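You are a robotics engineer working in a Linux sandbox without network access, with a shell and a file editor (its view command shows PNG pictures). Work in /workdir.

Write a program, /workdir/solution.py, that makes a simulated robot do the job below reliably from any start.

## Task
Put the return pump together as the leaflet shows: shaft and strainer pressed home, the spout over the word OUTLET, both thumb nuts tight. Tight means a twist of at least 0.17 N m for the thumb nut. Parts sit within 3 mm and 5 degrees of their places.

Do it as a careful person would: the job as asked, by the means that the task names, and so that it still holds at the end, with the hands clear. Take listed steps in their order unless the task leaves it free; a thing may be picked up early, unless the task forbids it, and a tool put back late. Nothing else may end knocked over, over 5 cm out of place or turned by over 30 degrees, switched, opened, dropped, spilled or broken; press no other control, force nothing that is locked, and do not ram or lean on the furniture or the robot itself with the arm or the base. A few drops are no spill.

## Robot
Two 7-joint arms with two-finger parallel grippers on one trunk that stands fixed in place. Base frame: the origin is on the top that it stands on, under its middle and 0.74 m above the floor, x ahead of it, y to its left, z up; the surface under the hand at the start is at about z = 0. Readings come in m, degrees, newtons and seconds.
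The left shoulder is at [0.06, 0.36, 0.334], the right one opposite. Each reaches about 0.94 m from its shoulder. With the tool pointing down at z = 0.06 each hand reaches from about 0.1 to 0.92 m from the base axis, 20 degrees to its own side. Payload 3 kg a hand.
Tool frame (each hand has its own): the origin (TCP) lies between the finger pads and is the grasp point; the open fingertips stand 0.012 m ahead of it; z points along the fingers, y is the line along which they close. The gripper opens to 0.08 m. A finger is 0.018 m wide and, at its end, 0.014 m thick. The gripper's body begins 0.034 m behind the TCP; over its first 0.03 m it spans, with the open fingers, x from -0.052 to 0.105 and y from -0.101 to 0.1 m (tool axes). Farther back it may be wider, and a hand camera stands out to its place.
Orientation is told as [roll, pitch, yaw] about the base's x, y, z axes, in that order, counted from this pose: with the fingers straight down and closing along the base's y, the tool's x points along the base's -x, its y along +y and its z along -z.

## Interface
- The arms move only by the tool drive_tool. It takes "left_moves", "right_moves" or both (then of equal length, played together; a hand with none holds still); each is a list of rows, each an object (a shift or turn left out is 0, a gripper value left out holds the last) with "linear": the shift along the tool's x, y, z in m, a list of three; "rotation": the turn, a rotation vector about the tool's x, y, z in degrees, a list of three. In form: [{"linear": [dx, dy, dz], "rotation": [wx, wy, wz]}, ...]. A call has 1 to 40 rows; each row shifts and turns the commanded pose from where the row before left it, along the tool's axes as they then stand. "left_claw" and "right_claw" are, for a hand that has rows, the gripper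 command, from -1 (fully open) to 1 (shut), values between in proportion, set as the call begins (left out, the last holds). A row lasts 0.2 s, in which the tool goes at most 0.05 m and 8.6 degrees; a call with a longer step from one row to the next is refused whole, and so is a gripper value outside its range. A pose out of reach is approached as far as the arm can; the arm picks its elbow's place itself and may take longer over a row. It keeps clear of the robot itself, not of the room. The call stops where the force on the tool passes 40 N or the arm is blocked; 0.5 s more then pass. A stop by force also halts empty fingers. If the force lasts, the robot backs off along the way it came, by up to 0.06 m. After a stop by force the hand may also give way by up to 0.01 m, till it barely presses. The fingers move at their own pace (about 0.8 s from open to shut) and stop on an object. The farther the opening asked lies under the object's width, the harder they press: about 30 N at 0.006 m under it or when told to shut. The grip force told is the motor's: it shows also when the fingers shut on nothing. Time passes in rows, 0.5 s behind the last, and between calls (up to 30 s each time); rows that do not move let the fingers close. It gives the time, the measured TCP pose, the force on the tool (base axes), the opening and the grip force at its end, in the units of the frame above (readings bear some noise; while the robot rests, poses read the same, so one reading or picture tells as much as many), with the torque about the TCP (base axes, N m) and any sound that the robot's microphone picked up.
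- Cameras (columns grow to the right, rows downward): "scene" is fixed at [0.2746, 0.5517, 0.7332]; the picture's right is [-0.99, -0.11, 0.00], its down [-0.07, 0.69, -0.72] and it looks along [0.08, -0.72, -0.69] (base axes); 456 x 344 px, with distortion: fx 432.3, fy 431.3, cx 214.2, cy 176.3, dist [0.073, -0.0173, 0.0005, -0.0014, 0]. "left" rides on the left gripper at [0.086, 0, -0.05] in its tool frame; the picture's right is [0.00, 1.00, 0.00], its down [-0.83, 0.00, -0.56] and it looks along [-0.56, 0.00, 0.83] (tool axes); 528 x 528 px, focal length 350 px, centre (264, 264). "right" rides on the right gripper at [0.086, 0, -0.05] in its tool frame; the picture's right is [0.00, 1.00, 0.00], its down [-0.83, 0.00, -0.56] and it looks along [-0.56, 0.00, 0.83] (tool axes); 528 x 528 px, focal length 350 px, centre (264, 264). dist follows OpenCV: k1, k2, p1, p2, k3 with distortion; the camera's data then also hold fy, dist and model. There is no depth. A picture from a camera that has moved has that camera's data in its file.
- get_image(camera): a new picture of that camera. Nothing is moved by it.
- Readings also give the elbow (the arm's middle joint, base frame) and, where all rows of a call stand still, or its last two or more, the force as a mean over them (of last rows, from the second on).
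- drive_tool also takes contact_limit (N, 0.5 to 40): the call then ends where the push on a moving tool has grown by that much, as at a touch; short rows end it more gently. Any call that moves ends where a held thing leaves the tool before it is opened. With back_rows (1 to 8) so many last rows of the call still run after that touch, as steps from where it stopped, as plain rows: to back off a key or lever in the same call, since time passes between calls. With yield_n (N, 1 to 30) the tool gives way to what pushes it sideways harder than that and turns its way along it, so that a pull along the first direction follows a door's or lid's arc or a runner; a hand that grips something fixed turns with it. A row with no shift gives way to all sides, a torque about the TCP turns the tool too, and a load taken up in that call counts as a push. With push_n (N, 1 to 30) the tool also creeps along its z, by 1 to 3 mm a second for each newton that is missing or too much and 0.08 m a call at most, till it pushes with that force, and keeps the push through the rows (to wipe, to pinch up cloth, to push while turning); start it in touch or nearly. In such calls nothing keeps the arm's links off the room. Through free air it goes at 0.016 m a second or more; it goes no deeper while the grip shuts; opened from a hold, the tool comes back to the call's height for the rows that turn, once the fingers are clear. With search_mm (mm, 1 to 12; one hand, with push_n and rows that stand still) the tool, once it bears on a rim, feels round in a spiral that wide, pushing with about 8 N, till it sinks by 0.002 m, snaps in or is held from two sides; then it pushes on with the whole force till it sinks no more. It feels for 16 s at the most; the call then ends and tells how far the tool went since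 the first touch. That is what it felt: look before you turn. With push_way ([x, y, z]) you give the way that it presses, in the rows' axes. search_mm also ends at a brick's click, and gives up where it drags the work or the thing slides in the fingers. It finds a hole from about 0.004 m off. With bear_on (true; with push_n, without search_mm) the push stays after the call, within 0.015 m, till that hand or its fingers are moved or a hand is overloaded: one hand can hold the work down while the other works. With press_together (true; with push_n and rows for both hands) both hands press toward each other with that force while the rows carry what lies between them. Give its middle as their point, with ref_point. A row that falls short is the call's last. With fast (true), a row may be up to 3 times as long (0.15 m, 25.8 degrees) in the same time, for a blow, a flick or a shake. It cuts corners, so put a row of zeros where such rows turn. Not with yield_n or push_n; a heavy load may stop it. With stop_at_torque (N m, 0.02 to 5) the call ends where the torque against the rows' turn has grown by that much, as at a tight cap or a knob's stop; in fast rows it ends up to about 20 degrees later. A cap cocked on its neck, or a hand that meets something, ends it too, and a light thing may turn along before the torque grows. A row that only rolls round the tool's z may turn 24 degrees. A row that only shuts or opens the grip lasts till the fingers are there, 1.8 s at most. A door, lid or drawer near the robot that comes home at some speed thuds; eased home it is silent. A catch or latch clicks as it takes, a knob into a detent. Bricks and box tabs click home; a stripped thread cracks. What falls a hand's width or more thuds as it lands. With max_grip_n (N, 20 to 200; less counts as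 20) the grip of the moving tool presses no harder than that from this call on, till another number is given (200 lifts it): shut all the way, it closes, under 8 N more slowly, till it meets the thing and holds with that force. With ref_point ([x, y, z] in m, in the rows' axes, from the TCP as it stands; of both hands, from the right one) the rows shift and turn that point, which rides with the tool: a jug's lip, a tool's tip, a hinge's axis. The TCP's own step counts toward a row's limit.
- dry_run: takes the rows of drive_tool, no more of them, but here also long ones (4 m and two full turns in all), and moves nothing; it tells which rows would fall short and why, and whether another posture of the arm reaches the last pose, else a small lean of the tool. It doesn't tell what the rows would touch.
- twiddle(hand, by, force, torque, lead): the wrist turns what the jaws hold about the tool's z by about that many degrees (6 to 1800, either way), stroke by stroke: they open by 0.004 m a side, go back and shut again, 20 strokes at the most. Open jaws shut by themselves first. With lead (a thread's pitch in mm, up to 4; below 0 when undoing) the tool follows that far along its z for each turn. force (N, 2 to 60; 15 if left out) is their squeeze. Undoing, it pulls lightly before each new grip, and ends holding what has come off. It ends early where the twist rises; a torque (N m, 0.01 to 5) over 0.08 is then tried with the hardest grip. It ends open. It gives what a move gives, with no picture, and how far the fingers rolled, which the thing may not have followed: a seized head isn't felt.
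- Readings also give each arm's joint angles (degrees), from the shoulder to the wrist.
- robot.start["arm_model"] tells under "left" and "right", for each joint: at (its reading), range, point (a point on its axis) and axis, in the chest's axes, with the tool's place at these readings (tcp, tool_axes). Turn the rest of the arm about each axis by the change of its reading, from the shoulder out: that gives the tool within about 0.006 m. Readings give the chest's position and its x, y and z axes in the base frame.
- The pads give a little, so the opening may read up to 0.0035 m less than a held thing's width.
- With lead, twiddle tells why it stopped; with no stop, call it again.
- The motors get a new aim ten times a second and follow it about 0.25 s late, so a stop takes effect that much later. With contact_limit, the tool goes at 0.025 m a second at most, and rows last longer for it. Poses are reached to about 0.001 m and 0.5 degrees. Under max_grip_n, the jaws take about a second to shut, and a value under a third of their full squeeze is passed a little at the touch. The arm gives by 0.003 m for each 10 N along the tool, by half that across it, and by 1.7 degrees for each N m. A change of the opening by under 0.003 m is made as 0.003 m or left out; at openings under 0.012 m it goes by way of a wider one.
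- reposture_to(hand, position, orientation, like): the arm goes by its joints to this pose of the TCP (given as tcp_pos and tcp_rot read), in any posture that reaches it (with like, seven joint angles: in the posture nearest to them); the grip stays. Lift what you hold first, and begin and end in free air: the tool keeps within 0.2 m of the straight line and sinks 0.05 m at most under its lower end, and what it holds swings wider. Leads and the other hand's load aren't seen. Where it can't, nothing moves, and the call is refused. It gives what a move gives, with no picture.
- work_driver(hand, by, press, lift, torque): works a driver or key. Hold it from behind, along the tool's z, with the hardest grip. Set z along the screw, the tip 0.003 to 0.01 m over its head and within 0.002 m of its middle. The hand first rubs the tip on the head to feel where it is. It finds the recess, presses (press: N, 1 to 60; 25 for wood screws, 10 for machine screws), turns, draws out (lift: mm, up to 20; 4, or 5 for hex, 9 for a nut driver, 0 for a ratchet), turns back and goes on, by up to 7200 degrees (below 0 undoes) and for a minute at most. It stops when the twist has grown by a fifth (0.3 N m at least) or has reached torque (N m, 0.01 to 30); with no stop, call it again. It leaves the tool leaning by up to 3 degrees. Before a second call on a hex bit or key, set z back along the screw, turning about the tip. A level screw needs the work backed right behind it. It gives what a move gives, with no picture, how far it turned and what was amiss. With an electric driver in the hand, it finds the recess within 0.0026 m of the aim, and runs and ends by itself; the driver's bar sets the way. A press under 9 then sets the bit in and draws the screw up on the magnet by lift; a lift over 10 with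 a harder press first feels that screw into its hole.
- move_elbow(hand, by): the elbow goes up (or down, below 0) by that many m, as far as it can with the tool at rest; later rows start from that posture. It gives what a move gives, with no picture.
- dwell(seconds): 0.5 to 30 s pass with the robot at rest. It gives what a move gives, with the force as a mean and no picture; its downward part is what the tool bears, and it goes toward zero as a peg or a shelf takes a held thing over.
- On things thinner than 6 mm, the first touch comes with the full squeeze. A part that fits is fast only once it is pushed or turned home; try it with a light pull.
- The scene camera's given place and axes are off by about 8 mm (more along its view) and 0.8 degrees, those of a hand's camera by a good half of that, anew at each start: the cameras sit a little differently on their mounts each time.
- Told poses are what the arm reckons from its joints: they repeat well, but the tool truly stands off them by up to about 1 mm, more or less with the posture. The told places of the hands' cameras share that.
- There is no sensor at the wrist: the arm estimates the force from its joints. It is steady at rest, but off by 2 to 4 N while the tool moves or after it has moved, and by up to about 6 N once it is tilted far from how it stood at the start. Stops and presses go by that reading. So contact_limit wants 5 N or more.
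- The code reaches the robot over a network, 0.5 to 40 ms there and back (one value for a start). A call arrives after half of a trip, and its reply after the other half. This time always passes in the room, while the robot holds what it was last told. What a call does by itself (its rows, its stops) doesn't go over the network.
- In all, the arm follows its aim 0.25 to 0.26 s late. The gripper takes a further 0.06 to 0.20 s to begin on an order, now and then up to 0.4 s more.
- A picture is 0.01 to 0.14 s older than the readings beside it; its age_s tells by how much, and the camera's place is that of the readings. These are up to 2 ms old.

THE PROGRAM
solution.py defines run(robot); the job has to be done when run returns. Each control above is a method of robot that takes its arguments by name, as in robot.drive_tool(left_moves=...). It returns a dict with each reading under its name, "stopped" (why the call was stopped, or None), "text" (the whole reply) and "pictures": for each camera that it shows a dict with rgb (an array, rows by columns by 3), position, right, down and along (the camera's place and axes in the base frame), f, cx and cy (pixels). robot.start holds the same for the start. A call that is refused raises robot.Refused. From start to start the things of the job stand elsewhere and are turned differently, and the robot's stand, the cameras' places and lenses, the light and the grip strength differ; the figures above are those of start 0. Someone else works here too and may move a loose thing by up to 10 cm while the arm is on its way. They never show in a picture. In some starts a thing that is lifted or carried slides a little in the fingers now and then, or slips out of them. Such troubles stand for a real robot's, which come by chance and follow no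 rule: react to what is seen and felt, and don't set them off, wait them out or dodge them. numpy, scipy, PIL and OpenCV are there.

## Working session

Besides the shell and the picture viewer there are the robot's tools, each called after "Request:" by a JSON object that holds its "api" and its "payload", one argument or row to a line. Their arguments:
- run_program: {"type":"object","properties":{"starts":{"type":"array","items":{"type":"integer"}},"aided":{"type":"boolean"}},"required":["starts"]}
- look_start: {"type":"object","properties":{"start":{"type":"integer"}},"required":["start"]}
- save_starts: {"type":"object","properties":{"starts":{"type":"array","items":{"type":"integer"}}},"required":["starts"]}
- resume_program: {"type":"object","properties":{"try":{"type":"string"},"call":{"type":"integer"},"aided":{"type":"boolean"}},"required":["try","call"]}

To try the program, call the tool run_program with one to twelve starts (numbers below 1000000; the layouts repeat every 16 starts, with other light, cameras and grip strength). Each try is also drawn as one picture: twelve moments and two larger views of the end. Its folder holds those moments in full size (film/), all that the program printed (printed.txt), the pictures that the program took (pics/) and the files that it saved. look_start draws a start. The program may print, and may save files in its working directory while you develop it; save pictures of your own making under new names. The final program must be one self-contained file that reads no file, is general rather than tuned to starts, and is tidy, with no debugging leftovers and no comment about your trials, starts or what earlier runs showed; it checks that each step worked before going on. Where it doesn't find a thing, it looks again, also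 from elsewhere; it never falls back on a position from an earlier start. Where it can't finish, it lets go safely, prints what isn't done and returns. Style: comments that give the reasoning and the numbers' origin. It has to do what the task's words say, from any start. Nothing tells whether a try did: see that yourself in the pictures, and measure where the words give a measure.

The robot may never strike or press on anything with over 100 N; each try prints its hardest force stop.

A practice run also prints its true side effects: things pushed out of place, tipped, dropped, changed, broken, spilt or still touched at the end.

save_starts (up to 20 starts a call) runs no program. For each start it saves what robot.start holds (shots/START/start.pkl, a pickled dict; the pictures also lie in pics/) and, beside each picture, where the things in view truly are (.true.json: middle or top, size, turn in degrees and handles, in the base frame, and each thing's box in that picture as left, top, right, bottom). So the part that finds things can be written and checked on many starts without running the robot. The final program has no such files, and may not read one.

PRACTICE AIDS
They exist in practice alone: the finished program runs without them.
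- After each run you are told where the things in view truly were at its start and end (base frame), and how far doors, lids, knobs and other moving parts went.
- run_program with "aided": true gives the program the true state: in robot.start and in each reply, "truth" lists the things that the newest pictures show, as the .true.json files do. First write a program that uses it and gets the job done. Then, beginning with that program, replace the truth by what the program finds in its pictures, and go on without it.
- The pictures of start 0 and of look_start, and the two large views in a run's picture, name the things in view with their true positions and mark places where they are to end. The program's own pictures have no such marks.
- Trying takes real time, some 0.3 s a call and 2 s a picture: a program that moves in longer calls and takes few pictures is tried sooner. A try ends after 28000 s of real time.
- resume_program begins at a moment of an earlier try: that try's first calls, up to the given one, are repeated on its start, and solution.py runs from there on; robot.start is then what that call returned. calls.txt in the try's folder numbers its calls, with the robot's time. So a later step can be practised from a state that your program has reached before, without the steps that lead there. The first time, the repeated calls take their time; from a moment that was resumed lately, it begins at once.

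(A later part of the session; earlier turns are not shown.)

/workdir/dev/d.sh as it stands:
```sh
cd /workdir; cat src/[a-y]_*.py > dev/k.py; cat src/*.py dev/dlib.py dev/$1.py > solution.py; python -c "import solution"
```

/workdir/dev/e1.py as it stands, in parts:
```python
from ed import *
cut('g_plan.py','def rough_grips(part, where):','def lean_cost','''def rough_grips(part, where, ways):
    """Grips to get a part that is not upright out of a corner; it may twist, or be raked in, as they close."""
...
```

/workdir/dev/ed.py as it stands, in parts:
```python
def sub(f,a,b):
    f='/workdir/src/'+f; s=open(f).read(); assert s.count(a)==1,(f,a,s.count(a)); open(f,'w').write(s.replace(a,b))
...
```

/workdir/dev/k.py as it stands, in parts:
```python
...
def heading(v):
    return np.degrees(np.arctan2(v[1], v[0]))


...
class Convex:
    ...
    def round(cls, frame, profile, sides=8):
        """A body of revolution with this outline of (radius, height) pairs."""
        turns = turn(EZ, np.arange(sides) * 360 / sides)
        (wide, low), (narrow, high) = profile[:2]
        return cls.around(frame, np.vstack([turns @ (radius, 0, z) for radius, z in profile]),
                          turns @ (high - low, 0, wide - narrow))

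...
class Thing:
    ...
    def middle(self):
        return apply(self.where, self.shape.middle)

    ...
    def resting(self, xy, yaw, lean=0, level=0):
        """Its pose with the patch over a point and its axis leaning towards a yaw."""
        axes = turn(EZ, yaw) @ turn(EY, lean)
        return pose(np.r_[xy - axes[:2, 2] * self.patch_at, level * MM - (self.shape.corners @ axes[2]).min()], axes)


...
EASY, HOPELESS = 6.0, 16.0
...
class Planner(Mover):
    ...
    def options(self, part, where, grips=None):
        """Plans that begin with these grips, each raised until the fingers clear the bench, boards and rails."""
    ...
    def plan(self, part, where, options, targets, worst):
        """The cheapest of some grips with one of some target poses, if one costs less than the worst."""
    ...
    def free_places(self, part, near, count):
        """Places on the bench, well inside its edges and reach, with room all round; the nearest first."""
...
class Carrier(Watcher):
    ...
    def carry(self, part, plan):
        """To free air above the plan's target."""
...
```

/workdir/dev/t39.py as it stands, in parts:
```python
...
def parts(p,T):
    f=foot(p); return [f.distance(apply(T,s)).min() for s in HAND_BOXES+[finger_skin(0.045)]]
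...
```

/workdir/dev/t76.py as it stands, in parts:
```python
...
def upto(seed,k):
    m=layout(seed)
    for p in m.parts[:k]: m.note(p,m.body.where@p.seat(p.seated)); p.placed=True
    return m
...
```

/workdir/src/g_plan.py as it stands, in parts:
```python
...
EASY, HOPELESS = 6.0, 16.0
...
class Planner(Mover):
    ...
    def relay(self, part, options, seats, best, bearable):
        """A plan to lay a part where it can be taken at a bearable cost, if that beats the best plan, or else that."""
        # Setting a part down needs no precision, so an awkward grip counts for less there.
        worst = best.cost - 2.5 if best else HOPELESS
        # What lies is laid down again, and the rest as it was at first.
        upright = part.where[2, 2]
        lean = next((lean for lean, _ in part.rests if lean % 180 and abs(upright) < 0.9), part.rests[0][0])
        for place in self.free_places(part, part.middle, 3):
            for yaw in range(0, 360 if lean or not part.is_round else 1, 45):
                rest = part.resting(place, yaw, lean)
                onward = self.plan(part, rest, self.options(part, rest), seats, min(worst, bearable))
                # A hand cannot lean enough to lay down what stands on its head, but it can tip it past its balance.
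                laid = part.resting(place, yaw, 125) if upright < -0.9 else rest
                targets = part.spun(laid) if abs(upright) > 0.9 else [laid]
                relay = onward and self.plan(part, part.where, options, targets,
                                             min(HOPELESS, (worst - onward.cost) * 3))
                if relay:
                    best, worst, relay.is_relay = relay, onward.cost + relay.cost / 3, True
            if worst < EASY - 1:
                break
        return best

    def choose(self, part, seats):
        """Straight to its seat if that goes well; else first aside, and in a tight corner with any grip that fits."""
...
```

```bash
cd /workdir; cat src/j_fit.py
```

```text
# ------------------------------------------------------------------ fitting a part to the pump
SIDEWAYS_GIVE = 0.15 * MM  # per N, as the arm itself gives across the tool


class Fitter(Carrier):
    def __init__(self, robot):
        super().__init__(robot)
        self.pump = None  # the body's pose, as the working hand's camera has it

    def over_seat(self, part, plan, level):
        """The tool pose that has the held part on its seat's axis, with its lower end at a level."""
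        spin = self.body.where[:3, :3].T @ plan.target[:3, :3]
        return self.pump @ part.seat(level) @ pose(axes=spin) @ plan.held

    def level(self, plan):
        return (inverse(self.pump) @ self.tool(plan.hand) @ inverse(plan.held))[2, 3]

    def seen_in_hand(self, part, plan, views):
        """Between flat pads a part can only slide along them and swing about their closing line."""
        tool = self.tool(plan.hand)
        shape = part.shape.among(self.assembly(), plan.held @ inverse(tool) @ self.pump, by_tone=False)
        slides = grid((-0.012, -0.012), (0.012, 0.012), MM).reshape(-1, 3)[:, [0, 2, 1]] @ tool[:3, :3].T
        swing_step = np.degrees(1.5 * MM / length(part.shape.corners - plan.held[:3, 3]).max())
        swings = np.arange(-round(22 / swing_step), round(22 / swing_step) + 1) * swing_step
        guesses = [tool @ pose(axes=turn(EY, swing)) @ inverse(plan.held) for swing in swings]
        small = [view.coarse(max(1, int(0.9 * MM / view.pixel_size(tool[:3, 3])))) for view in views]
        masks = [view.free(within=length(view.eye[:3, 3] - tool[:3, 3]) + 0.02) for view in small]
        scores = np.array([match(shape, guess, small, masks, slides)[0] for guess in guesses])
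        # It most likely lies as it was taken, so a change has to show clearly.
        scores -= 6 * length(slides) + np.abs(swings[:, None]) / 300
        swing, slide = np.unravel_index(scores.argmax(), scores.shape)
        guesses = [tool @ inverse(plan.held), shifted(guesses[swing], slides[slide])]
        spread = [1.5 * MM, 0.5 * MM, 1.5 * MM, 0.7, 2, 0.7]
        if part is self.cover:
            # It is held by its round intake, which may also roll between the pads.
            guesses += [guess @ pose(axes=turn(EZ, roll)) for guess in guesses for roll in (-10, -5, 5, 10)]
            spread[3] = spread[5] = 2
        if part is self.ring:
            # So may the ring's round wall, which tips the far side up or down.
            across = plan.held[:3, 1]
            wall = across * (across @ plan.held[:3, 3])
            guesses += [guess @ pose(wall, turn(np.cross(EZ, across), roll)) @ pose(-wall)
                        for guess in guesses for roll in (-24, -16, -8, 8, 16, 24)]
            spread = [2.5 * MM, 1 * MM, 2.5 * MM, 4, 4, 4]
        kept, *others = [rated_fit(shape, guess, views, spread, axes=tool[:3, :3]) for guess in guesses]
        moved = plainest(others)
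        return moved if moved[1] > kept[1] + 0.06 else kept

    def side_view(self, part, plan):
        """A hand's own camera sees a swing about its closing line end on; the other one can see it from the side."""
        where, across = self.tool(plan.hand) @ inverse(plan.held), heading(self.tool(plan.hand)[:3, 1])
        azimuths = [across + side + skew for side in (0, 180) for skew in (-50, -35, -15, 15, 35, 50)]
        for distance in (0.22, 0.28, 0.35):
            directions = [way for way in itertools.product(azimuths, (15, 30)) if self.in_sight(where[:3, 3], *way)]
            view = self.look(where[:3, 3], distance, directions, [other(plan.hand)])
            if view:
                self.make_way(plan.hand, where[:3, 3])
                body = self.seen_body([view], [apply(where, part.shape.corners)])
                view.told = self.pump @ inverse(body) @ view.told
                return [view]
        return []

    def take_aim(self, part, plan, from_aside):
        """Part and pump are seen in the same pictures, so that the errors of arm and camera drop out."""
        hand = plan.hand
        views = [self.picture(hand)]
        self.check_hold(plan)
        self.pump = self.seen_body(views, [apply(self.tool(hand) @ inverse(plan.held), part.shape.corners)])
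        where, score = self.seen_in_hand(part, plan, views)
        # In one picture alone a part that has swung looks much like one that has slid, the thin shaft most of all.
        shift, swing = apart(where @ plan.held, self.tool(hand))
        doubtful = part is self.shaft or shift > 3 * MM or swing > 4
        if from_aside or doubtful or score < PLAIN:
            views += self.side_view(part, plan)
            where, score = self.seen_in_hand(part, plan, views)
        if score > 0.4 and (len(views) > 1 or from_aside or not doubtful):
            plan.held = inverse(where) @ self.tool(hand)
        if self.hand_room(self.over_seat(part, plan, part.released), self.gap(hand) + 0.006, [part.name]) < -MM:
            plan.troubles += 2
            raise Trouble("it has slid too far in the fingers")

    def feel_down(self, part, plan, level, aside=0.0):
        """Lower a part towards a level, until it touches something."""
        self.line(plan.hand, shifted(self.over_seat(part, plan, level), aside),
                  step=1.5 * MM, contact_limit=TOUCH, rest=3)

    def raise_to(self, plan, level):
        if self.level(plan) < level - MM:
            self.glide(plan.hand, shifted(self.tool(plan.hand), EZ * (level - self.level(plan))), step=3 * MM)

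    def enter(self, part, plan, aside):
        """Lower a part this far beside its aim until it is in or stands on a rim; gives the force reading before."""
        hand, above = plan.hand, part.meets + 4 * MM
        self.raise_to(plan, above)
        self.line(hand, shifted(self.over_seat(part, plan, self.level(plan)), aside), step=3 * MM, contact_limit=TOUCH)
        self.feel_down(part, plan, above, aside)
        free = self.force(hand)
        if self.level(plan) < above + 2 * MM:
            # Friction in its joints keeps the arm up to 1 mm beside the commanded way; that is steered against.
            drift = (self.tool(hand) - self.commanded(hand))[:3, 3] * (1, 1, 0)
            self.line(hand, shifted(self.commanded(hand), -drift))
            self.feel_down(part, plan, part.entered - 2 * MM * (part is not self.ring), aside - drift)
            if part is not self.ring:
                # The impeller rubs on the shaft from the start.
                self.push(plan, free, part.entered, lambda _: 26 if part is self.impeller else TOUCH)
        return free

    def gauge(self, nut, plan):
        """A nut goes only 2 mm onto its stud unturned, too little to go by a picture: its rim feels the stud's top."""
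        self.enter(nut, plan, self.tool(plan.hand)[:3, 1] * (3.5 * MM, 3.5 * MM, 0))
        if nut.meets - 2.3 * MM < self.level(plan) < nut.meets + 4 * MM:
            self.pump = shifted(self.pump, EZ * (self.level(plan) - nut.meets))

    def feel_in(self, part, plan, tries):
        """Try the aim, then the likeliest places round it; gives the force reading in free air once the part is in."""
        hand, places = plan.hand, grid((-4 * MM,) * 2, (4 * MM,) * 2, 0.25 * MM).reshape(-1, 3)
        sight = unit((self.tool(hand) @ CAMERA_ON_TOOL)[:3, 2] * (1, 1, 0))
        doubt = length(places) - 0.3 * np.abs(places @ sight)  # a picture tells least along its line of sight
        for _ in range(tries):
            aside = places[doubt.argmin()]
            free = self.enter(part, plan, aside)
            # The ring is let go above the impeller, a little higher if the finger inside it touches that first.
            if self.level(plan) < part.entered + 12 * MM * (part is self.ring):
                return free
            # The chamfers catch a part from about 1 mm off, and just beyond that they push it towards the hole.
            touched = (self.tool(hand) - self.over_seat(part, plan, self.level(plan)))[:3, 3] * (1, 1, 0)
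            doubt[(length(places - touched) < 1.4 * MM) | (length(places - aside) < 0.6 * MM)] = np.inf
            nudge = (self.force(hand) - free) * (1, 1, 0)
            doubt -= 0.15 * places @ nudge / max(length(nudge), 4)
        return None

    def push(self, plan, free, level, limit):
        """Push down in strides, giving way sideways, to a level, a snap or a force that depends on the friction."""
        hand, snaps, friction = plan.hand, self.sounds.count("snap"), 0.0
        for _ in range(60):
            force, left = self.force(hand) - free, self.level(plan) - level
            if left > 6 * MM:
                friction = force[2]
            if left < 0 or force[2] > min(FIRM, limit(friction)):
                return
            if self.sounds.count("snap") > snaps and limit(friction) >= FIRM:
                return
            sideways = force * (1, 1, 0)
            give = unit(sideways) * np.clip(length(sideways) - 2, 0, 6) * SIDEWAYS_GIVE
            # The arm gives by 1 mm for every 4 to 5 N, so a stride that meets a stop adds that much force.
            stride = np.clip(min(left - 8 * MM, (38 - force[2]) / 5 * MM), MM, 5 * MM)
            self.line(hand, shifted(self.commanded(hand), give - EZ * stride), step=MM, rest=3)

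    def press(self, part, plan, free, friction=0.0):
        """Bring a part that has entered right home: until it snaps in, or the force rises over its friction."""
        if part.snaps:
            self.push(plan, free, part.seated - 6 * MM, lambda _: FIRM)
            return self.sounds[-1:] == ["snap"]
        if part in self.nuts:
            # One that meets nothing has gone down beside its stud, and would fall if it were let go.
            self.push(plan, free, part.released - 3 * MM, lambda _: TOUCH + 2)
            return abs(self.level(plan) - part.released - 0.3 * MM) < 2 * MM
        # The impeller stops just short of the floor of its well: forced against that, it unseats the shaft.
        level = part.released - 2 * MM * (part is not self.impeller)
        self.push(plan, free, level, lambda rubbing: max(rubbing, friction) + 5)
        return self.level(plan) < part.released + 2 * MM

    def mount(self, part, plan):
        """Put the part in the hand on its seat and let go; False if it is on, but still has to be pressed home."""
        hand, hover = plan.hand, max(part.meets, COLLAR_TOP * MM) + 12 * MM
        self.carry(part, plan)
        self.pump = self.body.where
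        self.line(hand, self.over_seat(part, plan, hover), step=4 * MM, contact_limit=TOUCH)
        for from_aside, tries in ((False, 3), (True, 7)):
            self.take_aim(part, plan, from_aside)
            if part in self.nuts:
                self.gauge(part, plan)
            free = self.feel_in(part, plan, 1 if part is self.ring else tries)
            home = free is not None and (part is self.ring or self.press(part, plan, free))
            if free is not None and not home and part is self.shaft and part.has_fallen:
                # Its ends look alike, but only one of them catches.
                self.raise_to(plan, hover)
                plan.held, plan.is_relay = end_for_end(SHAFT, pose()) @ plan.held, True
                raise Trouble("it does not snap in, and is to be turned end for end")
            # Pulled off again, the impeller would take the shaft with it.
            if home or (free is not None and (part.snaps or part is self.impeller)):
                self.let_go(part, plan)
                return home
            self.raise_to(plan, hover)
        self.setbacks.append((hand, plan.target @ plan.held))
        raise Trouble("it does not go onto its seat")

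    def confirm(self, part, hand, level, play=2.5 * MM):
        """See that a part sits on its seat, at most this play above a level; in doubt, from two more sides."""
        guess, views = part.seat(level), [self.picture(hand)]
        spread = [1.5 * MM, 1.5 * MM, 2 * MM, 2, 2, 2 * (not part.is_round)]
        for azimuths in (range(0, 180, 30), range(180, 360, 30), None):
            where, score = self.seen_on_pump(part, views, guess, spread)
            shift = length(apply(where, part.shape.middle) - apply(guess, part.shape.middle))
            straight = angle_between(where[:3, 2], EZ) < 5
            if score > SEATED and shift < 2.5 * MM and where[2, 3] < level + play and straight:
                part.placed = True
                return self.note(part, self.body.where @ guess)
            if azimuths:
                view = self.look(apply(self.body.where @ guess, part.shape.corners[-1] * EZ), 0.17,
                                 itertools.product(azimuths, (40, 55)))
                views += [view] if view else []
        self.note(part, None)
        raise Trouble("it does not show on its seat")

    def next_step(self, part):
        """Do whatever brings a part nearer to its seat from where it is now."""
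        level = part.released if part in self.nuts else part.seated
        if self.carried and self.carried.is_relay:
            self.set_down(part, self.carried)
        elif self.carried:
            hand = self.carried.hand
            if self.mount(part, self.carried):
                # Rubbing on the shaft, the impeller may have slid up in the fingers and stopped short.
                self.confirm(part, hand, level, 1.5 * MM if part is self.impeller else 2.5 * MM)
            else:
                self.spot_on_seat(part, [self.picture(hand)])
        elif part.where is None:
            self.find(part)
        elif self.is_started(part):
            hand = self.push_home(part)
            if part.snaps and self.sounds[-1:] != ["snap"]:
                raise Trouble("it does not snap in")
            self.confirm(part, hand, level)
        else:
            plan = self.reach(part)
            if plan:
                self.take(part, plan)

    def push_home(self, part):
        """Press on top of a part that stands on its seat, with the fingertips; gives the hand."""
        top = part.shape.corners[:, 2].max() - MM * (part is self.impeller)  # its disc is felt 1 mm under its hub
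        plans = [Plan(0, hand, grip(top + TIPS[0, 2], 0, spin)) for hand in HANDS for spin in range(0, 360, 45)]
        ways = [[shifted(part.where @ plan.held, EZ * STAND_OFF), self.body.where @ part.seat(part.seated) @ plan.held]
                for plan in plans]
        plan, way = min(zip(plans, ways), key=lambda pair: self.best_posture(pair[0].hand, pair[1])[0])
        hand, plan.target = plan.hand, part.where
        self.go(hand, way)
        if part.snaps or part is self.impeller:
            # On the impeller the fingers bear on its upper disc, and leave room for its hub between them.
            self.glide(hand, way[0], opening=0.0 if part.snaps else 0.022)
            self.pump = self.seen_body([self.picture(hand)])
            self.feel_down(part, plan, self.level(plan) - STAND_OFF + 5 * MM)
            free = self.force(hand)
            self.feel_down(part, plan, part.seated)
            self.press(part, plan, free, friction=FIRM)  # the way left is too short to measure the friction
            self.glide(hand, way[0], step=0.01)
        self.fingers(hand, OPEN)
        return hand

    def fit_part(self, part):
        troubles, shaken, self.sounds = 0, False, []
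        for _ in range(40):
            try:
                if shaken:
                    self.recover(part)
                shaken = False
                self.next_step(part)
            except Trouble as trouble:
                print(f"{part.name}: {trouble}")
                troubles, shaken = troubles + 1, True
            if part.placed or troubles > 10:
                break
        if not part.placed:
            raise Trouble(f"the {part.name} could not be fitted")
```

```bash
cd /workdir; cat src/f_parts.py; cat src/d_shapes.py
```

```text
# ------------------------------------------------------------------ the things of the job
# Sizes are in mm, measured in close pictures from several sides. A part's z axis points up once it
# is fitted, and its origin is the middle of its lower end. The word OUTLET is on the body's -y side.
DECK, COLLAR_TOP, STUD_TOP, STUD_X = 83.5, 90.0, 101.5, 46.0
BODY = Shape(Block(WOOD, (175.5, 123.2), 0, 10.4), Block(BLACK, (107.2, 77.1), 10.4, DECK),
             Block(BLACK, (114.4, 77.1), 10.4, 80.3), Block(BLACK, (107.2, 82.5), 10.4, 80.3),
             Cylinder(BLACK, 47.1, 80, COLLAR_TOP),
             *[Cylinder(WHITE, 5.9, 80, STUD_TOP, (side * STUD_X, 0, 0)) for side in (1, -1)],
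             marks=[(47.1, (0, 0, COLLAR_TOP)), (41.2, (0, 0, COLLAR_TOP)), (27, (0, 0, DECK))])
# The board that the shaft stands on, in a socket, and the ring lies on, across two rails.
HOLDER = Shape(Block(WOOD, (169.4, 79.4), 0, 9.9), Cylinder(WOOD, 20, 9, 28.5, (-57.7, 0, 0)),
               *[Block(WOOD, (75, 5), 9, 18.9, (35, side * 15, 0)) for side in (1, -1)])
SHAFT_ON_HOLDER, RING_ON_HOLDER = pose((-0.0577, 0, 0.0099)), pose((0.035, 0, 0.0189))
# The leaflet is an A3 sheet that leans back on a prop; its front is on the -y side.
LEAFLET = Shape(Block(PAPER, (420, 1), 0, 298, (0, -96, 0), turn(EX, -27.5)))
LEAFLET_CORNERS = np.array([(x, y, z) for x in (-0.21, 0.21) for y, z in ((-0.097, 0), (0.045, 0.267), (0.1, 0))])

SHAFT = Shape(Cylinder(WHITE, 6, 0, 82))
SHAFT_END = Shape(Cylinder(WHITE, 6, 81.5, 82))  # lit from above, a standing shaft is bright only here
IMPELLER = Shape(Cylinder(BLACK, 25.2, 0, 43.6), Cylinder(WHITE, 37.6, 43.6, 46), Cylinder(WHITE, 38, 60.6, 62),
                 Cylinder(WHITE, 12.5, 46, 65), marks=[(22, (0, 0, 62)), (6.7, (0, 0, 65))],
                 ends=[Cylinder(SHADED, 34, 46, 60.6)])
RING = Shape(Torus(ORANGE, 52.2, 4.25, 2.1))
COVER = Shape(Cylinder(BLUE, 57.5, 0, 22), Cylinder(BLUE, 55, 20, 23.3), Cylinder(BLUE, 28.8, 20, 40),
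              Cylinder(BLUE, 26.6, 20, 41.7), Block(BLUE, (113.5, 19.7), 0.2, 4.7),
              Cylinder(BLUE, 18, 20, 60.8, (0, 0, 10.8), turn(EX, 90)),
              marks=[(7.3, (STUD_X, 0, 4.7)), (7.3, (-STUD_X, 0, 4.7)), (21.7, (0, 0, 41.7))])
NUT = Shape(Cylinder(WHITE, 13.8, 0, 25), Cylinder(WHITE, 24.85, 24, 34.75), Cylinder(WHITE, 21.8, 25, 36.25),
            marks=[(21.8, (0, 0, 36.25))],
            ends=[Cylinder(SHADED, 13.8, -0.05, 0), Cylinder(BLACK, 7.1, -0.1, 0),
                  Cylinder(SHADED, 24.85, 23.95, 24), Cylinder(SHADED, 21.8, 36.25, 36.3)])
STRAINER = Shape(Cylinder(BLACK, 35.5, 0, 43.4))


def hull(shape, where):
    return [Convex.around(where @ solid.frame, solid.corners) for solid in shape.solids]


class Thing:
    """Something to be found on the bench.

    patch: the tone that gives it away, where on its axis that is, and how thick and long it looks (mm).
    rests: the ways it can rest, each as its axis's angle from the vertical and the level under it (mm).
    """

    def __init__(self, name, shape, patch, rests=((0, 0),), is_round=False):
        self.name, self.shape, self.rests, self.is_round = name, shape, rests, is_round
        self.tone, (self.patch_at, self.thickness, self.extent) = patch[0], np.array(patch[1:]) * MM
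        self.where, self.last_seen, self.last_axis = None, None, EZ

    @property
    def middle(self):
        return apply(self.where, self.shape.middle)

    @property
    def corners(self):
        return apply(self.where, self.shape.corners)

    def resting(self, xy, yaw, lean=0, level=0):
        """Its pose with the patch over a point and its axis leaning towards a yaw."""
        axes = turn(EZ, yaw) @ turn(EY, lean)
        return pose(np.r_[xy - axes[:2, 2] * self.patch_at, level * MM - (self.shape.corners @ axes[2]).min()], axes)


class Part(Thing):
    """A part of the pump.

    grip: how far up its axis the fingers take it, and how wide it is there (mm).
    levels: the height of its lower end where it first meets the pump, is plainly in, is let go, and ends (mm).
    """

    def __init__(self, name, shape, patch, rests, grip, levels, x=0.0):
        super().__init__(name, shape, patch, rests, is_round=shape is not COVER)
        self.grip_at, self.width = np.array(grip) * MM
        self.meets, self.entered, self.released, self.seated = np.array(levels) * MM
        self.x, self.hull = x * MM, Convex.around(pose(), shape.corners)
        self.skin = np.vstack([apply(solid.frame, solid.corners * (1, 1, 0) + EZ * z)
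                               for solid in shape.on_its_side.solids
                               for z in np.linspace(solid.corners[0, 2], solid.corners[-1, 2], 15)])
        self.snaps = shape in (SHAFT, STRAINER)
        self.placed = self.has_fallen = False

    def seat(self, level):
        """Its pose in the body's frame, with its lower end at a level."""
        return pose((self.x, 0, level))

    def spun(self, where):
        """The poses that are as good as this one: a round part may be turned about its axis."""
        return [where @ pose(axes=turn(EZ, spin)) for spin in range(0, 360 if self.is_round else 1, 30)]

    def seats(self, body):
        """The poses in which it may be let go."""
        return self.spun(body @ self.seat(self.released))


def pump_parts():
    """The parts in the leaflet's order. A nut lies level on its head's rim, or sags onto its shank."""
    nut = NUT, (WHITE, 24, 26, 30), ((90, 0), (77, 0), (180, 0), (0, 0)), (30, 25), (102.8, 101.0, 99, 92.9)
    return [Part("shaft", SHAFT, (WHITE, 41, 6, 82), ((90, 0), (90, 10), (0, 0)), (78, 6), (43.5, 39, 29.5, 29.5)),
            Part("impeller", IMPELLER, (WHITE, 58, 38, 38), ((0, 0), (82, 0)), (62, 38), (111.5, 108.5, 41.6, 41)),
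            Part("seal ring", RING, (ORANGE, 2, 5, 57), ((0, 19), (0, 0)), (2.1, 4.5), (113, 113, 113, 83.9)),
            Part("cover", COVER, (BLUE, 20, 58, 58), ((0, 0),), (38, 28.8), (STUD_TOP, 91, 88, 88)),
            Part("first thumb nut", *nut, x=-STUD_X), Part("second thumb nut", *nut, x=STUD_X),
            Part("strainer", STRAINER, (BLACK, 21.7, 36, 40), ((90, 0), (0, 0)), (32, 35.5), (129.7, 125, 116, 116))]


def end_for_end(shape, where):
    """The pose of a plain cylinder that looks the same, with its ends exchanged."""
    return where @ pose(2 * shape.middle, turn(EX, 180))


def slots_last(where, views):
    """The strainer's pose with the smooth sleeve at its origin and the slotted half beyond."""
    poses, stripes = (where, end_for_end(STRAINER, where)), np.zeros(2)
    for view, (k, candidate) in itertools.product(views, enumerate(poses)):
        eye = apply(inverse(candidate), view.eye[:3, 3]) - STRAINER.middle
        arc = turn(EZ, heading(eye) + np.arange(-40, 41, 5)) @ EX * STRAINER.solids[0].radius
        pixels = view.project(apply(candidate, arc[:, None] + np.arange(32, 39)[:, None] * EZ * MM))
        if view.sample(view.free(), pixels).min() > 0:
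            shade = view.sample(view.log, pixels).mean((1, 2))
            stripes[k] += np.abs(np.diff(shade, 2)).mean() * length(eye[:2]) / length(eye) ** 3
    return poses[stripes.argmax()]


def level_axes(where):
    """Upright axes whose x points the way that a pose leans."""
    return turn(EZ, heading(where[:3, 2] if abs(where[2, 2]) < 0.9 else where[:3, 0]))


def clearest(views, masks, point, count):
    """The nearest of the views that show a point, and their masks."""
    shown = [(view, mask) for view, mask in zip(views, masks) if view.sample(mask, view.project(point[None])) > 0]
    shown.sort(key=lambda pair: length(pair[0].eye[:3, 3] - point))
    return [view for view, _ in shown[:count]], [mask for _, mask in shown[:count]]


def rated_fit(shape, where, views, spread, blockers=(), axes=np.eye(3)):
    """Fit a shape from a good guess; gives its pose and how plainly it shows there, up to 1."""
    reach = np.clip(max(spread[:3]) / max(view.pixel_size(where[:3, 3]) for view in views), 4, 12)
    where, support = fit(shape, where, views, spread, blockers, (reach, reach * 0.7, 4, 3, 2), axes)
    masks = [view.free(blockers, length(where[:3, 3] - view.eye[:3, 3])) for view in views]
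    contrast, shown = match(shape, where, views, masks, np.zeros((1, 3)))
    return where, np.sqrt(max(contrast[0], 0) * support * min(1, shown[0] / 0.6))


def plainest(fits):
    """The best of some (pose, score) pairs."""
    return max(fits, key=lambda pair: pair[1])


def settle(thing, shape, where, views, blockers, slack=4 * MM):
    """The same for a thing at rest, which keeps its height and can only turn in some ways."""
    lying = abs(where[2, 2]) < 0.9
    spread = [slack, slack, 0.5 * MM, 0, 3 * (lying and len(views) > 1), 8 if lying or not thing.is_round else 0]
    return rated_fit(shape, where, views, spread, blockers, level_axes(where))


def search(thing, views, low, high, blockers, by_tone=True, rests=None):
    """The poses within a rectangle at which a thing shows in some views, the plainest first."""
    shape, tone = (thing.shape, thing.tone) if by_tone else (thing.shape.by_edges(), NO_TONE)
    masks = [view.free(blockers) for view in views]
    found, places = [], {}
    for lean, level in rests or thing.rests:
        sample = thing.resting(np.zeros(2), 0, lean, level)
        height = round(apply(sample, EZ * thing.patch_at)[2], 2)
        if height not in places:
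            places[height] = spots(views, masks, low, high, tone, height, thing.thickness, thing.extent)
        for xy in places[height][:6]:
            point = np.r_[xy, height]
            near, _ = clearest(views, masks, point, 3)
            if not near:
                continue
            # Guesses are tried on pixels so large that the thing only just shows.
            pixel = max(1.4 * MM, min(thing.thickness / 4, thing.extent / 22))
            small = [view.coarse(int(np.clip(pixel / view.pixel_size(point) + 0.3, 1, 8))) for view in near]
            radius = length(apply(sample, shape.corners)[:, :2]).max()
            turns = 1 if thing.is_round and lean % 180 == 0 else int(2 * np.pi * radius / (4 * pixel))
            guesses = [thing.resting(xy, yaw, lean, level) for yaw in np.arange(turns) * 360 / turns]
            small_masks = [view.free(blockers, length(point - view.eye[:3, 3])) for view in small]
            reach = thing.extent / (4 if by_tone else 2.5)
            where = best_matches(shape, guesses, small, small_masks, reach, 1.2 * pixel)[0]
            found.append(settle(thing, shape, where, near, blockers, 3 * pixel))
    return sorted(found, key=lambda pair: -pair[1])


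# ------------------------------------------------------------------ shapes, for finding things by their outlines
# A tone weighs log red, green and blue so that a material stands out from what is around it.
# Only differences across an edge are used, so the light and a camera's colour cast drop out.
WHITE, BLACK, BLUE, ORANGE, WOOD, PAPER = range(6)
TONES = np.array([[1.2, 1.2, 1.2], [-0.7, -0.7, -0.7], [-1.6, 0, 1.6], [2.2, -2.2, 0], [3.5, 0, -3.5],
                  [4.5, 1, -3.5]], np.float32)
NO_TONE = -1
SHADED = -2  # an upright white face, which may look just like the bench


def circle(radius, z, spacing):
    """Points and tangents of a circle about the z axis."""
    count = max(16, int(2 * np.pi * radius / spacing))
    axes = turn(EZ, np.arange(count) * 360 / count)
    return axes[:, :, 0] * radius + EZ * z, axes[:, :, 1]


def segment(a, b, spacing):
    """Points and tangents of a straight edge, short of its corners."""
    count = max(2, int(length(b - a) / spacing))
    return np.linspace(a, b, count + 2)[1:-1], np.tile(unit(b - a), (count, 1))


def slab(eye, rays, low, high):
    """Where rays enter and leave the space between two parallel planes."""
    rays = np.where(np.abs(rays) < 1e-12, 1e-12, rays)
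    a, b = (low - eye) / rays, (high - eye) / rays
    return np.minimum(a, b), np.maximum(a, b)


class Cylinder:
    """A cylinder about the z axis of its frame; sizes in mm."""

    def __init__(self, tone, diameter, bottom, top, at=(0, 0, 0), axes=np.eye(3)):
        self.tone, self.frame = tone, pose(np.array(at) * MM, axes)
        self.radius, self.bottom, self.top = diameter * MM / 2, bottom * MM, top * MM
        self.corners = np.vstack([circle(self.radius, z, 1)[0] for z in (self.bottom, self.top)])

    def edges(self, eye, spacing):
        lines = [circle(self.radius, z, spacing) for z in (self.bottom, self.top)]
        if length(eye[:2]) > self.radius:
            for side in (1, -1):
                grazed = heading(eye) + side * np.degrees(np.arccos(self.radius / length(eye[:2])))
                foot = turn(EZ, grazed) @ EX * self.radius
                lines.append(segment(foot + EZ * self.bottom, foot + EZ * self.top, spacing))
        return lines

    def hit(self, eye, rays):
        a, b = (rays[:, :2] ** 2).sum(1) + 1e-18, rays[:, :2] @ eye[:2]
        square = b * b - a * (eye[:2] @ eye[:2] - self.radius ** 2)
        root = np.sqrt(np.maximum(square, 0))
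        enter, leave = slab(eye[2], rays[:, 2], self.bottom, self.top)
        enter, leave = np.maximum(enter, (-b - root) / a), np.minimum(leave, (-b + root) / a)
        return np.where((square > 0) & (enter < leave), enter, np.inf)


class Block:
    """A box; sizes in mm."""

    def __init__(self, tone, size, bottom, top, at=(0, 0, 0), axes=np.eye(3)):
        self.tone, self.frame = tone, pose(np.array(at) * MM, axes)
        self.low = np.array([-size[0] / 2, -size[1] / 2, bottom]) * MM
        self.high = np.array([size[0] / 2, size[1] / 2, top]) * MM
        self.corners = np.array(list(itertools.product(*zip(self.low, self.high))))

    def edges(self, eye, spacing):
        return [segment(a, b, spacing) for a, b in itertools.combinations(self.corners, 2) if (a != b).sum() == 1]

    def hit(self, eye, rays):
        enter, leave = slab(eye, rays, self.low, self.high)
        return np.where(enter.max(1) < leave.min(1), enter.max(1), np.inf)


class Torus:
    """A ring of round section about the z axis; sizes in mm."""

    def __init__(self, tone, diameter, thickness, z=0):
        self.tone, self.frame = tone, pose((0, 0, z * MM))
        self.radius, self.tube = diameter * MM / 2, thickness * MM / 2
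        self.corners = np.vstack([circle(self.radius + self.tube, z, 1)[0] for z in (-self.tube, self.tube)])

    def edges(self, eye, spacing):
        core, tangents = circle(self.radius, 0, spacing)
        sideways = unit(np.cross(tangents, core - eye)) * self.tube
        return [(core + sideways, tangents), (core - sideways, tangents)]

    def hit(self, eye, rays):
        core = circle(self.radius, 0, self.tube / 2)[0] - eye
        along = rays @ core.T
        return np.where((core ** 2).sum(1) - along ** 2 < self.tube ** 2, along, np.inf).min(1)


class Shape:
    """Solids, and marks: the rims of holes and steps, which show within one material."""

    def __init__(self, *solids, marks=(), screens=(), ends=()):
        self.solids, self.marks, self.screens = list(solids), list(marks), list(screens)
        self.on_its_side = Shape(*solids, *ends) if ends else self
        self.by_tone = True
        self.corners = np.vstack([apply(solid.frame, solid.corners) for solid in solids])
        self.middle = (self.corners.min(0) + self.corners.max(0)) / 2

    def among(self, screen, where, by_tone=True):
        """The same shape, partly hidden by another one that has this pose in its frame.

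        Seen from the side, against anything at all, its tones tell nothing and only its edges count.
        """
        shape = Shape(*self.solids, marks=self.marks, screens=joined((screen, where)).solids)
        shape.by_tone = by_tone
        return shape

    def by_edges(self):
        """The same shape, to be known by its edges alone."""
        shape = Shape(*self.solids, marks=self.marks, ends=self.on_its_side.solids[len(self.solids):])
        shape.by_tone = shape.on_its_side.by_tone = False
        return shape

    def first_hit(self, eye, points):
        """Distance and tone of what the eye sees towards each point."""
        rays, solids = unit(points - eye), self.solids + self.screens
        hits = np.array([solid.hit(apply(inverse(solid.frame), eye), rays @ solid.frame[:3, :3]) for solid in solids])
        tones = np.array([solid.tone for solid in solids])[hits.argmin(0)]
        return hits.min(0), np.where(np.isfinite(hits.min(0)), tones, NO_TONE)

    def outline(self, eye, spacing):
        """Visible edge points, the direction out of the material at each, and that material's tone."""
        points, tangents, tones = [], [], []
        for solid in self.solids:
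            for line, along in solid.edges(apply(inverse(solid.frame), eye), spacing):
                points.append(apply(solid.frame, line))
                tangents.append(along @ solid.frame[:3, :3].T)
                tones.append(np.full(len(line), solid.tone))
        for diameter, centre in self.marks:
            line, along = circle(diameter * MM / 2, 0, spacing)
            points.append(line + np.array(centre) * MM)
            tangents.append(along)
            tones.append(np.full(len(line), NO_TONE))
        points, tones = np.vstack(points), np.concatenate(tones)
        outward = unit(np.cross(np.vstack(tangents), points - eye))
        # Look just past each edge on both sides: it shows where its own material ends there.
        distance = length(points - eye)
        far_a, tone_a = self.first_hit(eye, points + 0.15 * MM * outward)
        far_b, tone_b = self.first_hit(eye, points - 0.15 * MM * outward)
        in_front = np.maximum(far_a, far_b) > distance - 1.0 * MM
        shows = (tones == NO_TONE) | ((tone_a != tone_b) & ((tone_a == tones) | (tone_b == tones)))
        outward = np.where((tone_a == tones)[:, None], -outward, outward)
        keep = in_front & shows
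        return points[keep], outward[keep], np.where(self.by_tone & (tones >= 0), tones, NO_TONE)[keep]


def joined(*placed):
    """One shape out of (shape, pose) pairs; marks need the poses to be upright."""
    solids, marks = [], []
    for shape, where in placed:
        for solid in shape.solids:
            solids.append(copy.copy(solid))
            solids[-1].frame = where @ solid.frame
        marks += [(diameter, apply(where, np.array(centre) * MM) / MM) for diameter, centre in shape.marks]
    return Shape(*solids, marks=marks)
```

```bash
cd /workdir/dev; for i in $(seq 56); do [ -f /tmp/bash_jobs.1000/519c17056d83/rc ] && break; sleep 10; done; wc -l r0.txt r1.txt; sort -n r0.txt r1.txt | grep "NONE\|top\|Error"; cat t71.py; cat t21.py
```

```text
  40 r0.txt
  39 r1.txt
  79 total
9 0.29  0.18  2.2   4.1   3.5   0.8   4.2   4.0r  7.4r[top None]
13 0.29  0.18  2.1   2.5   3.4   0.5   4.7r  6.1r[top None]  2.6 
20 0.29 -0.10  1.7   1.2   3.2   1.3   6.6r NONE(0.09,-0.02)  1.9r
25 0.24 -0.15  2.0   2.1   3.7   2.4  10.6 [top 0.36] NONE(0.43,-0.51)  1.6r
54 0.29 -0.13  1.7   1.2   3.4   2.6   1.2r[top 0.4]  4.0r  2.8 
63 0.29  0.03  3.6   2.4   3.8   1.0  11.9r  4.0r  2.7 [top 0.37]
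# length and height of the carries that the planner chooses, over the 16 layouts
from t64 import *
NEW=hasattr(Mover,'floor')
def setq(m,h,q): m.now[h+'_joint angles']=np.array(q)
def carry(m,p,pl):
    h=pl.hand; arm=m.arms[h]; way=m.way_to_grip(p.where@pl.held)
    setq(m,other(h),m.parked(other(h),way[-1][:3,3])); setq(m,h,READY)
    q=m.best_posture(h,way)[1]
    tool=way[-1]; m.load[h]=apply(inverse(pl.held),p.shape.corners[::3]); m.note(p,None)
    low=apply(tool,np.vstack([finger_skin(OPEN),HAND_SKIN,m.load[h]]))[:,2].min(); level=TRAVEL_FLOOR
    if NEW:
        m.carry_floor=m.tallest_loose(p)+0.012
        level=next((l for l in np.arange(m.floor(h),TRAVEL_FLOOR,0.015) if m.hand_room(shifted(tool,EZ*(l-low)),OPEN)>0.035),TRAVEL_FLOOR)
    for t in (way[1],tool,shifted(tool,EZ*(level-low))):
        q=arm.nearby(q,t)[0]
        if np.isnan(q).any(): return None
    setq(m,h,q); w2=m.way_to_target(p,pl if NEW else pl.held,pl.target)
    setq(m,other(h),m.parked(other(h),w2[-1][:3,3]))
    g=m.best_posture(h,w2)[1]
    if g is None: return None
    t=time.time()
    try: cs=[q]+m.path(h,g)
    except Trouble: return None
    t=time.time()-t
    Q=np.vstack([np.linspace(a,b,20) for a,b in zip(cs,cs[1:])]); P=np.vstack([tool[:3,3],arm.frames(Q)[1][:,7]])
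    d=length(np.diff(P,axis=0)); z=(P[1:,2]+P[:-1,2])/2
    return d.sum(),(d*z).sum()*10,P[:,2].max(),d[1:][z[1:]>0.1].sum(),np.abs(np.diff(cs,axis=0)).max(1).sum(),t
if __name__=='__main__':
    half=int(sys.argv[1]); rows=[]
    for s in sorted(RUNS)[half::2]:
        for k in range(7):
            m=world(s,k); p=m.parts[k]
            if p.where is None: continue
            t=time.time(); pl=m.choose(p,p.seats(m.body.where)); t=time.time()-t
            r=pl and carry(m,p,pl)
            if pl and pl.is_relay and r:   # and onward
                m.load[pl.hand]=NO_LOAD; m.accept(p,pl.target,[]); p2=m.choose(p,p.seats(m.body.where)); r2=p2 and carry(m,p,p2)
                r=r2 and (r[0]+r2[0],r[1]+r2[1],max(r[2],r2[2]),r[3]+r2[3],r[4]+r2[4],r[5]+r2[5])
            rows.append((s,k,pl and pl.hand,pl and pl.cost,pl and pl.is_relay,r,t))
    pickle.dump(rows,open(f'carry_{sys.argv[2]}{half}.pkl','wb'))
from util import *
import sys
class R:
    start=ST; Refused=Exception
def load(run,cp):
    m=Fitter(R()); c=pickle.load(open(f'{run}/cp_{cp}.pkl','rb'))
    for t,(w,l,p) in zip([m.body,m.holder]+m.parts,c['things']): m.note(t,w); t.last_seen=l; t.placed=p
    m.leaflet=c['leaflet']; m.obstacles['leaflet']=[Convex(pose(),*o) for o in c['obs']]
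    for h in HANDS: m.mounts[h].error=c['mounts'][h]; m.mounts[h].known=True
    return m
def view(m,s):
    m.now.update(s[2]); m.call=lambda *a,**k:{'pictures':{s[0]:s[1]}}
    v=m.picture(s[0]); v.raw=s[1]['rgb']; return v
def vs(s,part,where):
    c=apply(where,part.shape.middle); T=[t for t in s[2]['truth'] if part.name.split()[-1] in t['name']]
    if not T: return 'no truth'
    t=min(T,key=lambda t:length(c-t['centre']))
    return f"err {((t['centre']-c)*1000).round(1)} tilt {angle_between(where[:3,2],EZ):.1f}/{t['tilt']}"
NAMES=[p.name for p in pump_parts()]
if __name__=='__main__':
  ims=[]
  for run in sys.argv[1:]:
    S=pickle.load(open(run+'/shots.pkl','rb')); E=pickle.load(open(run+'/events.pkl','rb'))
    for e in E:
        if e[2]!='inhand': continue
        n,ns,_,name,prior,w,nv,pump=e[:8]; k=NAMES.index(name)
        m=load(run,'look' if k==0 else str(k-1)); part=m.parts[k]; m.pump=pump
        views=[view(m,s) for s in S[ns-nv:ns]]; hand=S[ns-nv][0]
        if nv>1:
            body=m.seen_body(views[1:],[apply(prior,part.shape.corners)]); views[1].told=pump@inverse(body)@views[1].told
        plan=Plan(0,hand,inverse(prior)@m.tool(hand))
        out=f'{run[-6:]} {ns} {name[:12]} prior {vs(S[ns-1],part,prior)}'
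        for c in range(1,nv+1):
            t=time.time(); w,sc=m.seen_in_hand(part,plan,views[:c]); out+=f' | {sc:.2f} {vs(S[ns-1],part,w)}'
        print(out,f'{time.time()-t:.1f}s')
        sh=part.shape.among(m.assembly(),inverse(w)@pump,False)
        ims+=[draw(v,[(sh,w)],300) for v in views]
  mont(ims[:24],6,'../pics/m.png')
```

```bash
cd /workdir/dev; cat > t77.py <<'E'
from t76 import *
m=upto(25,5); p=m.parts[5]
print('body',m.body.where[:3,3],heading(m.body.where[:3,0]),'leaf',m.leaflet[:3,3],heading(m.leaflet[:3,0]))
for t in [m.holder]+m.parts: print(t.name,t.middle.round(3))
seats=p.seats(m.body.where)
for place in m.free_places(p,p.middle,8):
    out=[]
    for yaw in range(0,360,45):
        m.costs={}
        rest=p.resting(place,yaw,90); o=m.plan(p,rest,m.options(p,rest),seats,HOPELESS)
        out.append(o and f'{o.hand[0]}{o.cost:.1f}')
    print(place.round(2),out,flush=True)
E
time python3 t77.py; sed -n 1,200p r1.txt | tail -2
```

```text
body [ 0.24       -0.15446102  0.        ] -89.95236654406571 leaf [ 0.54248977 -0.19141282  0.        ] -110.91692547141359
holder [0.135 0.086 0.014]
shaft [ 0.24  -0.154  0.07 ]
impeller [ 0.24  -0.154  0.074]
seal ring [ 0.24  -0.154  0.086]
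cover [ 0.224 -0.154  0.109]
first thumb nut [ 0.24  -0.108  0.111]
second thumb nut [ 0.429 -0.508  0.012]
strainer [ 0.289 -0.316  0.018]
[ 0.35 -0.27] [None, None, None, None, None, None, None, None]
[ 0.2  -0.33] [None, None, None, None, None, None, None, None]
[ 0.38 -0.12] [None, None, None, None, None, None, None, None]
[ 0.38 -0.  ] ['l5.8', 'l4.5', 'l4.2', 'r4.3', 'l6.0', 'l7.7', 'l5.4', 'l5.5']
[0.32 0.09] ['l3.6', 'l3.9', 'r4.5', 'r4.3', 'r4.5', 'l4.7', 'l4.5', 'l3.3']
[0.44 0.12] ['l7.8', 'l3.8', 'l4.1', 'r4.3', 'l4.1', 'l3.3', 'l4.0', 'l7.5']
[ 0.26 -0.  ] [None, 'l4.0', 'r4.4', 'r4.3', None, None, None, None]
[0.26 0.18] ['l3.6', 'l4.8', 'r5.6', None, 'r6.1', 'r4.8', 'l3.5', 'l3.3']
77 0.29  0.14  2.2   1.7   6.1   1.5   4.5r  0.7r 14.0r
79 0.24  0.20  2.3   1.2   3.4   0.9   5.4   9.2r  3.3 
real	0m18.986s
user	0m18.776s
sys	0m0.177s
```

```bash
cd /workdir/dev; python3 - <<'E'
from ed import *
sub('g_plan.py','''        for place in self.free_places(part, part.middle, 3):
''','''        for count, place in enumerate(self.free_places(part, part.middle, 7)):
''')
sub('g_plan.py','''            if worst < EASY - 1:
                break
        return best
''','''            if worst < EASY - 1 or (best and count >= 2):  # farther places are only for want of any other
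                break
        return best
''')
E
cat ed.py | head -20; cd ..; sh dev/d.sh x5; cd dev; cat > t78.py <<'E'
from t76 import *
for seed,k in ((25,5),(20,5),(9,6),(13,5)):
    m=upto(seed,k); p=m.parts[k]
    t=time.time(); pl=m.choose(p,p.seats(m.body.where))
    print(seed,p.middle.round(3),'axis',p.where[:3,2].round(2),pl and (pl.hand,round(pl.cost,1),pl.is_relay,pl.target[:3,3].round(2)),f'{time.time()-t:.0f}s',flush=True)
    if pl: print('   ',carry(m,p,pl))
E
time python3 t78.py
```

```text
def sub(f,a,b):
    f='/workdir/src/'+f; s=open(f).read(); assert s.count(a)==1,(f,a,s.count(a)); open(f,'w').write(s.replace(a,b))
def cut(f,a,z,b):
    "replace from a up to (not including) z"
    f='/workdir/src/'+f; s=open(f).read(); assert s.count(a)==1,(f,a,s.count(a)); i=s.index(a); j=s.index(z,i+1) if z else len(s); open(f,'w').write(s[:i]+b+s[j:])
25 [ 0.429 -0.508  0.012] axis [-0.15  0.99  0.  ] ('right', np.float64(1.5), True, array([ 0.4 , -0.02,  0.01])) 5s
    (np.float64(1.2304923990173653), np.float64(2.9370295740735086), np.float64(0.3506079900336088), np.float64(1.0860888794881525), np.float64(144.59469287004262), 2.374342918395996)
20 [ 0.087 -0.023  0.012] axis [0.32 0.95 0.  ] None 72s
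9 [0.175 0.175 0.018] axis [ 1.   -0.08  0.  ] ('right', np.float64(7.4), True, array([ 0.18, -0.03,  0.02])) 12s
    None
13 [0.067 0.069 0.012] axis [ 0.98 -0.2   0.  ] ('right', np.float64(6.1), True, array([ 0.18, -0.03,  0.01])) 11s
    None
real	1m43.996s
user	1m43.399s
sys	0m0.183s
```

```bash
cd /workdir; sh dev/build.sh; cat dev/build.sh; awk 'length>120' solution.py | wc -l; wc -l solution.py; python3 -m pyflakes solution.py 2>&1 | head; python3 -c "import solution"; grep -n "open(\|pickle\|truth" solution.py; cp solution.py keep/clean5.py; rm -rf keep/src_078; cp -r src keep/src_078
```

```text
cd /workdir; cat src/[a-y]_*.py > dev/k.py; cat src/*.py > solution.py
0
2418 solution.py
python3.13: No module named pyflakes
```

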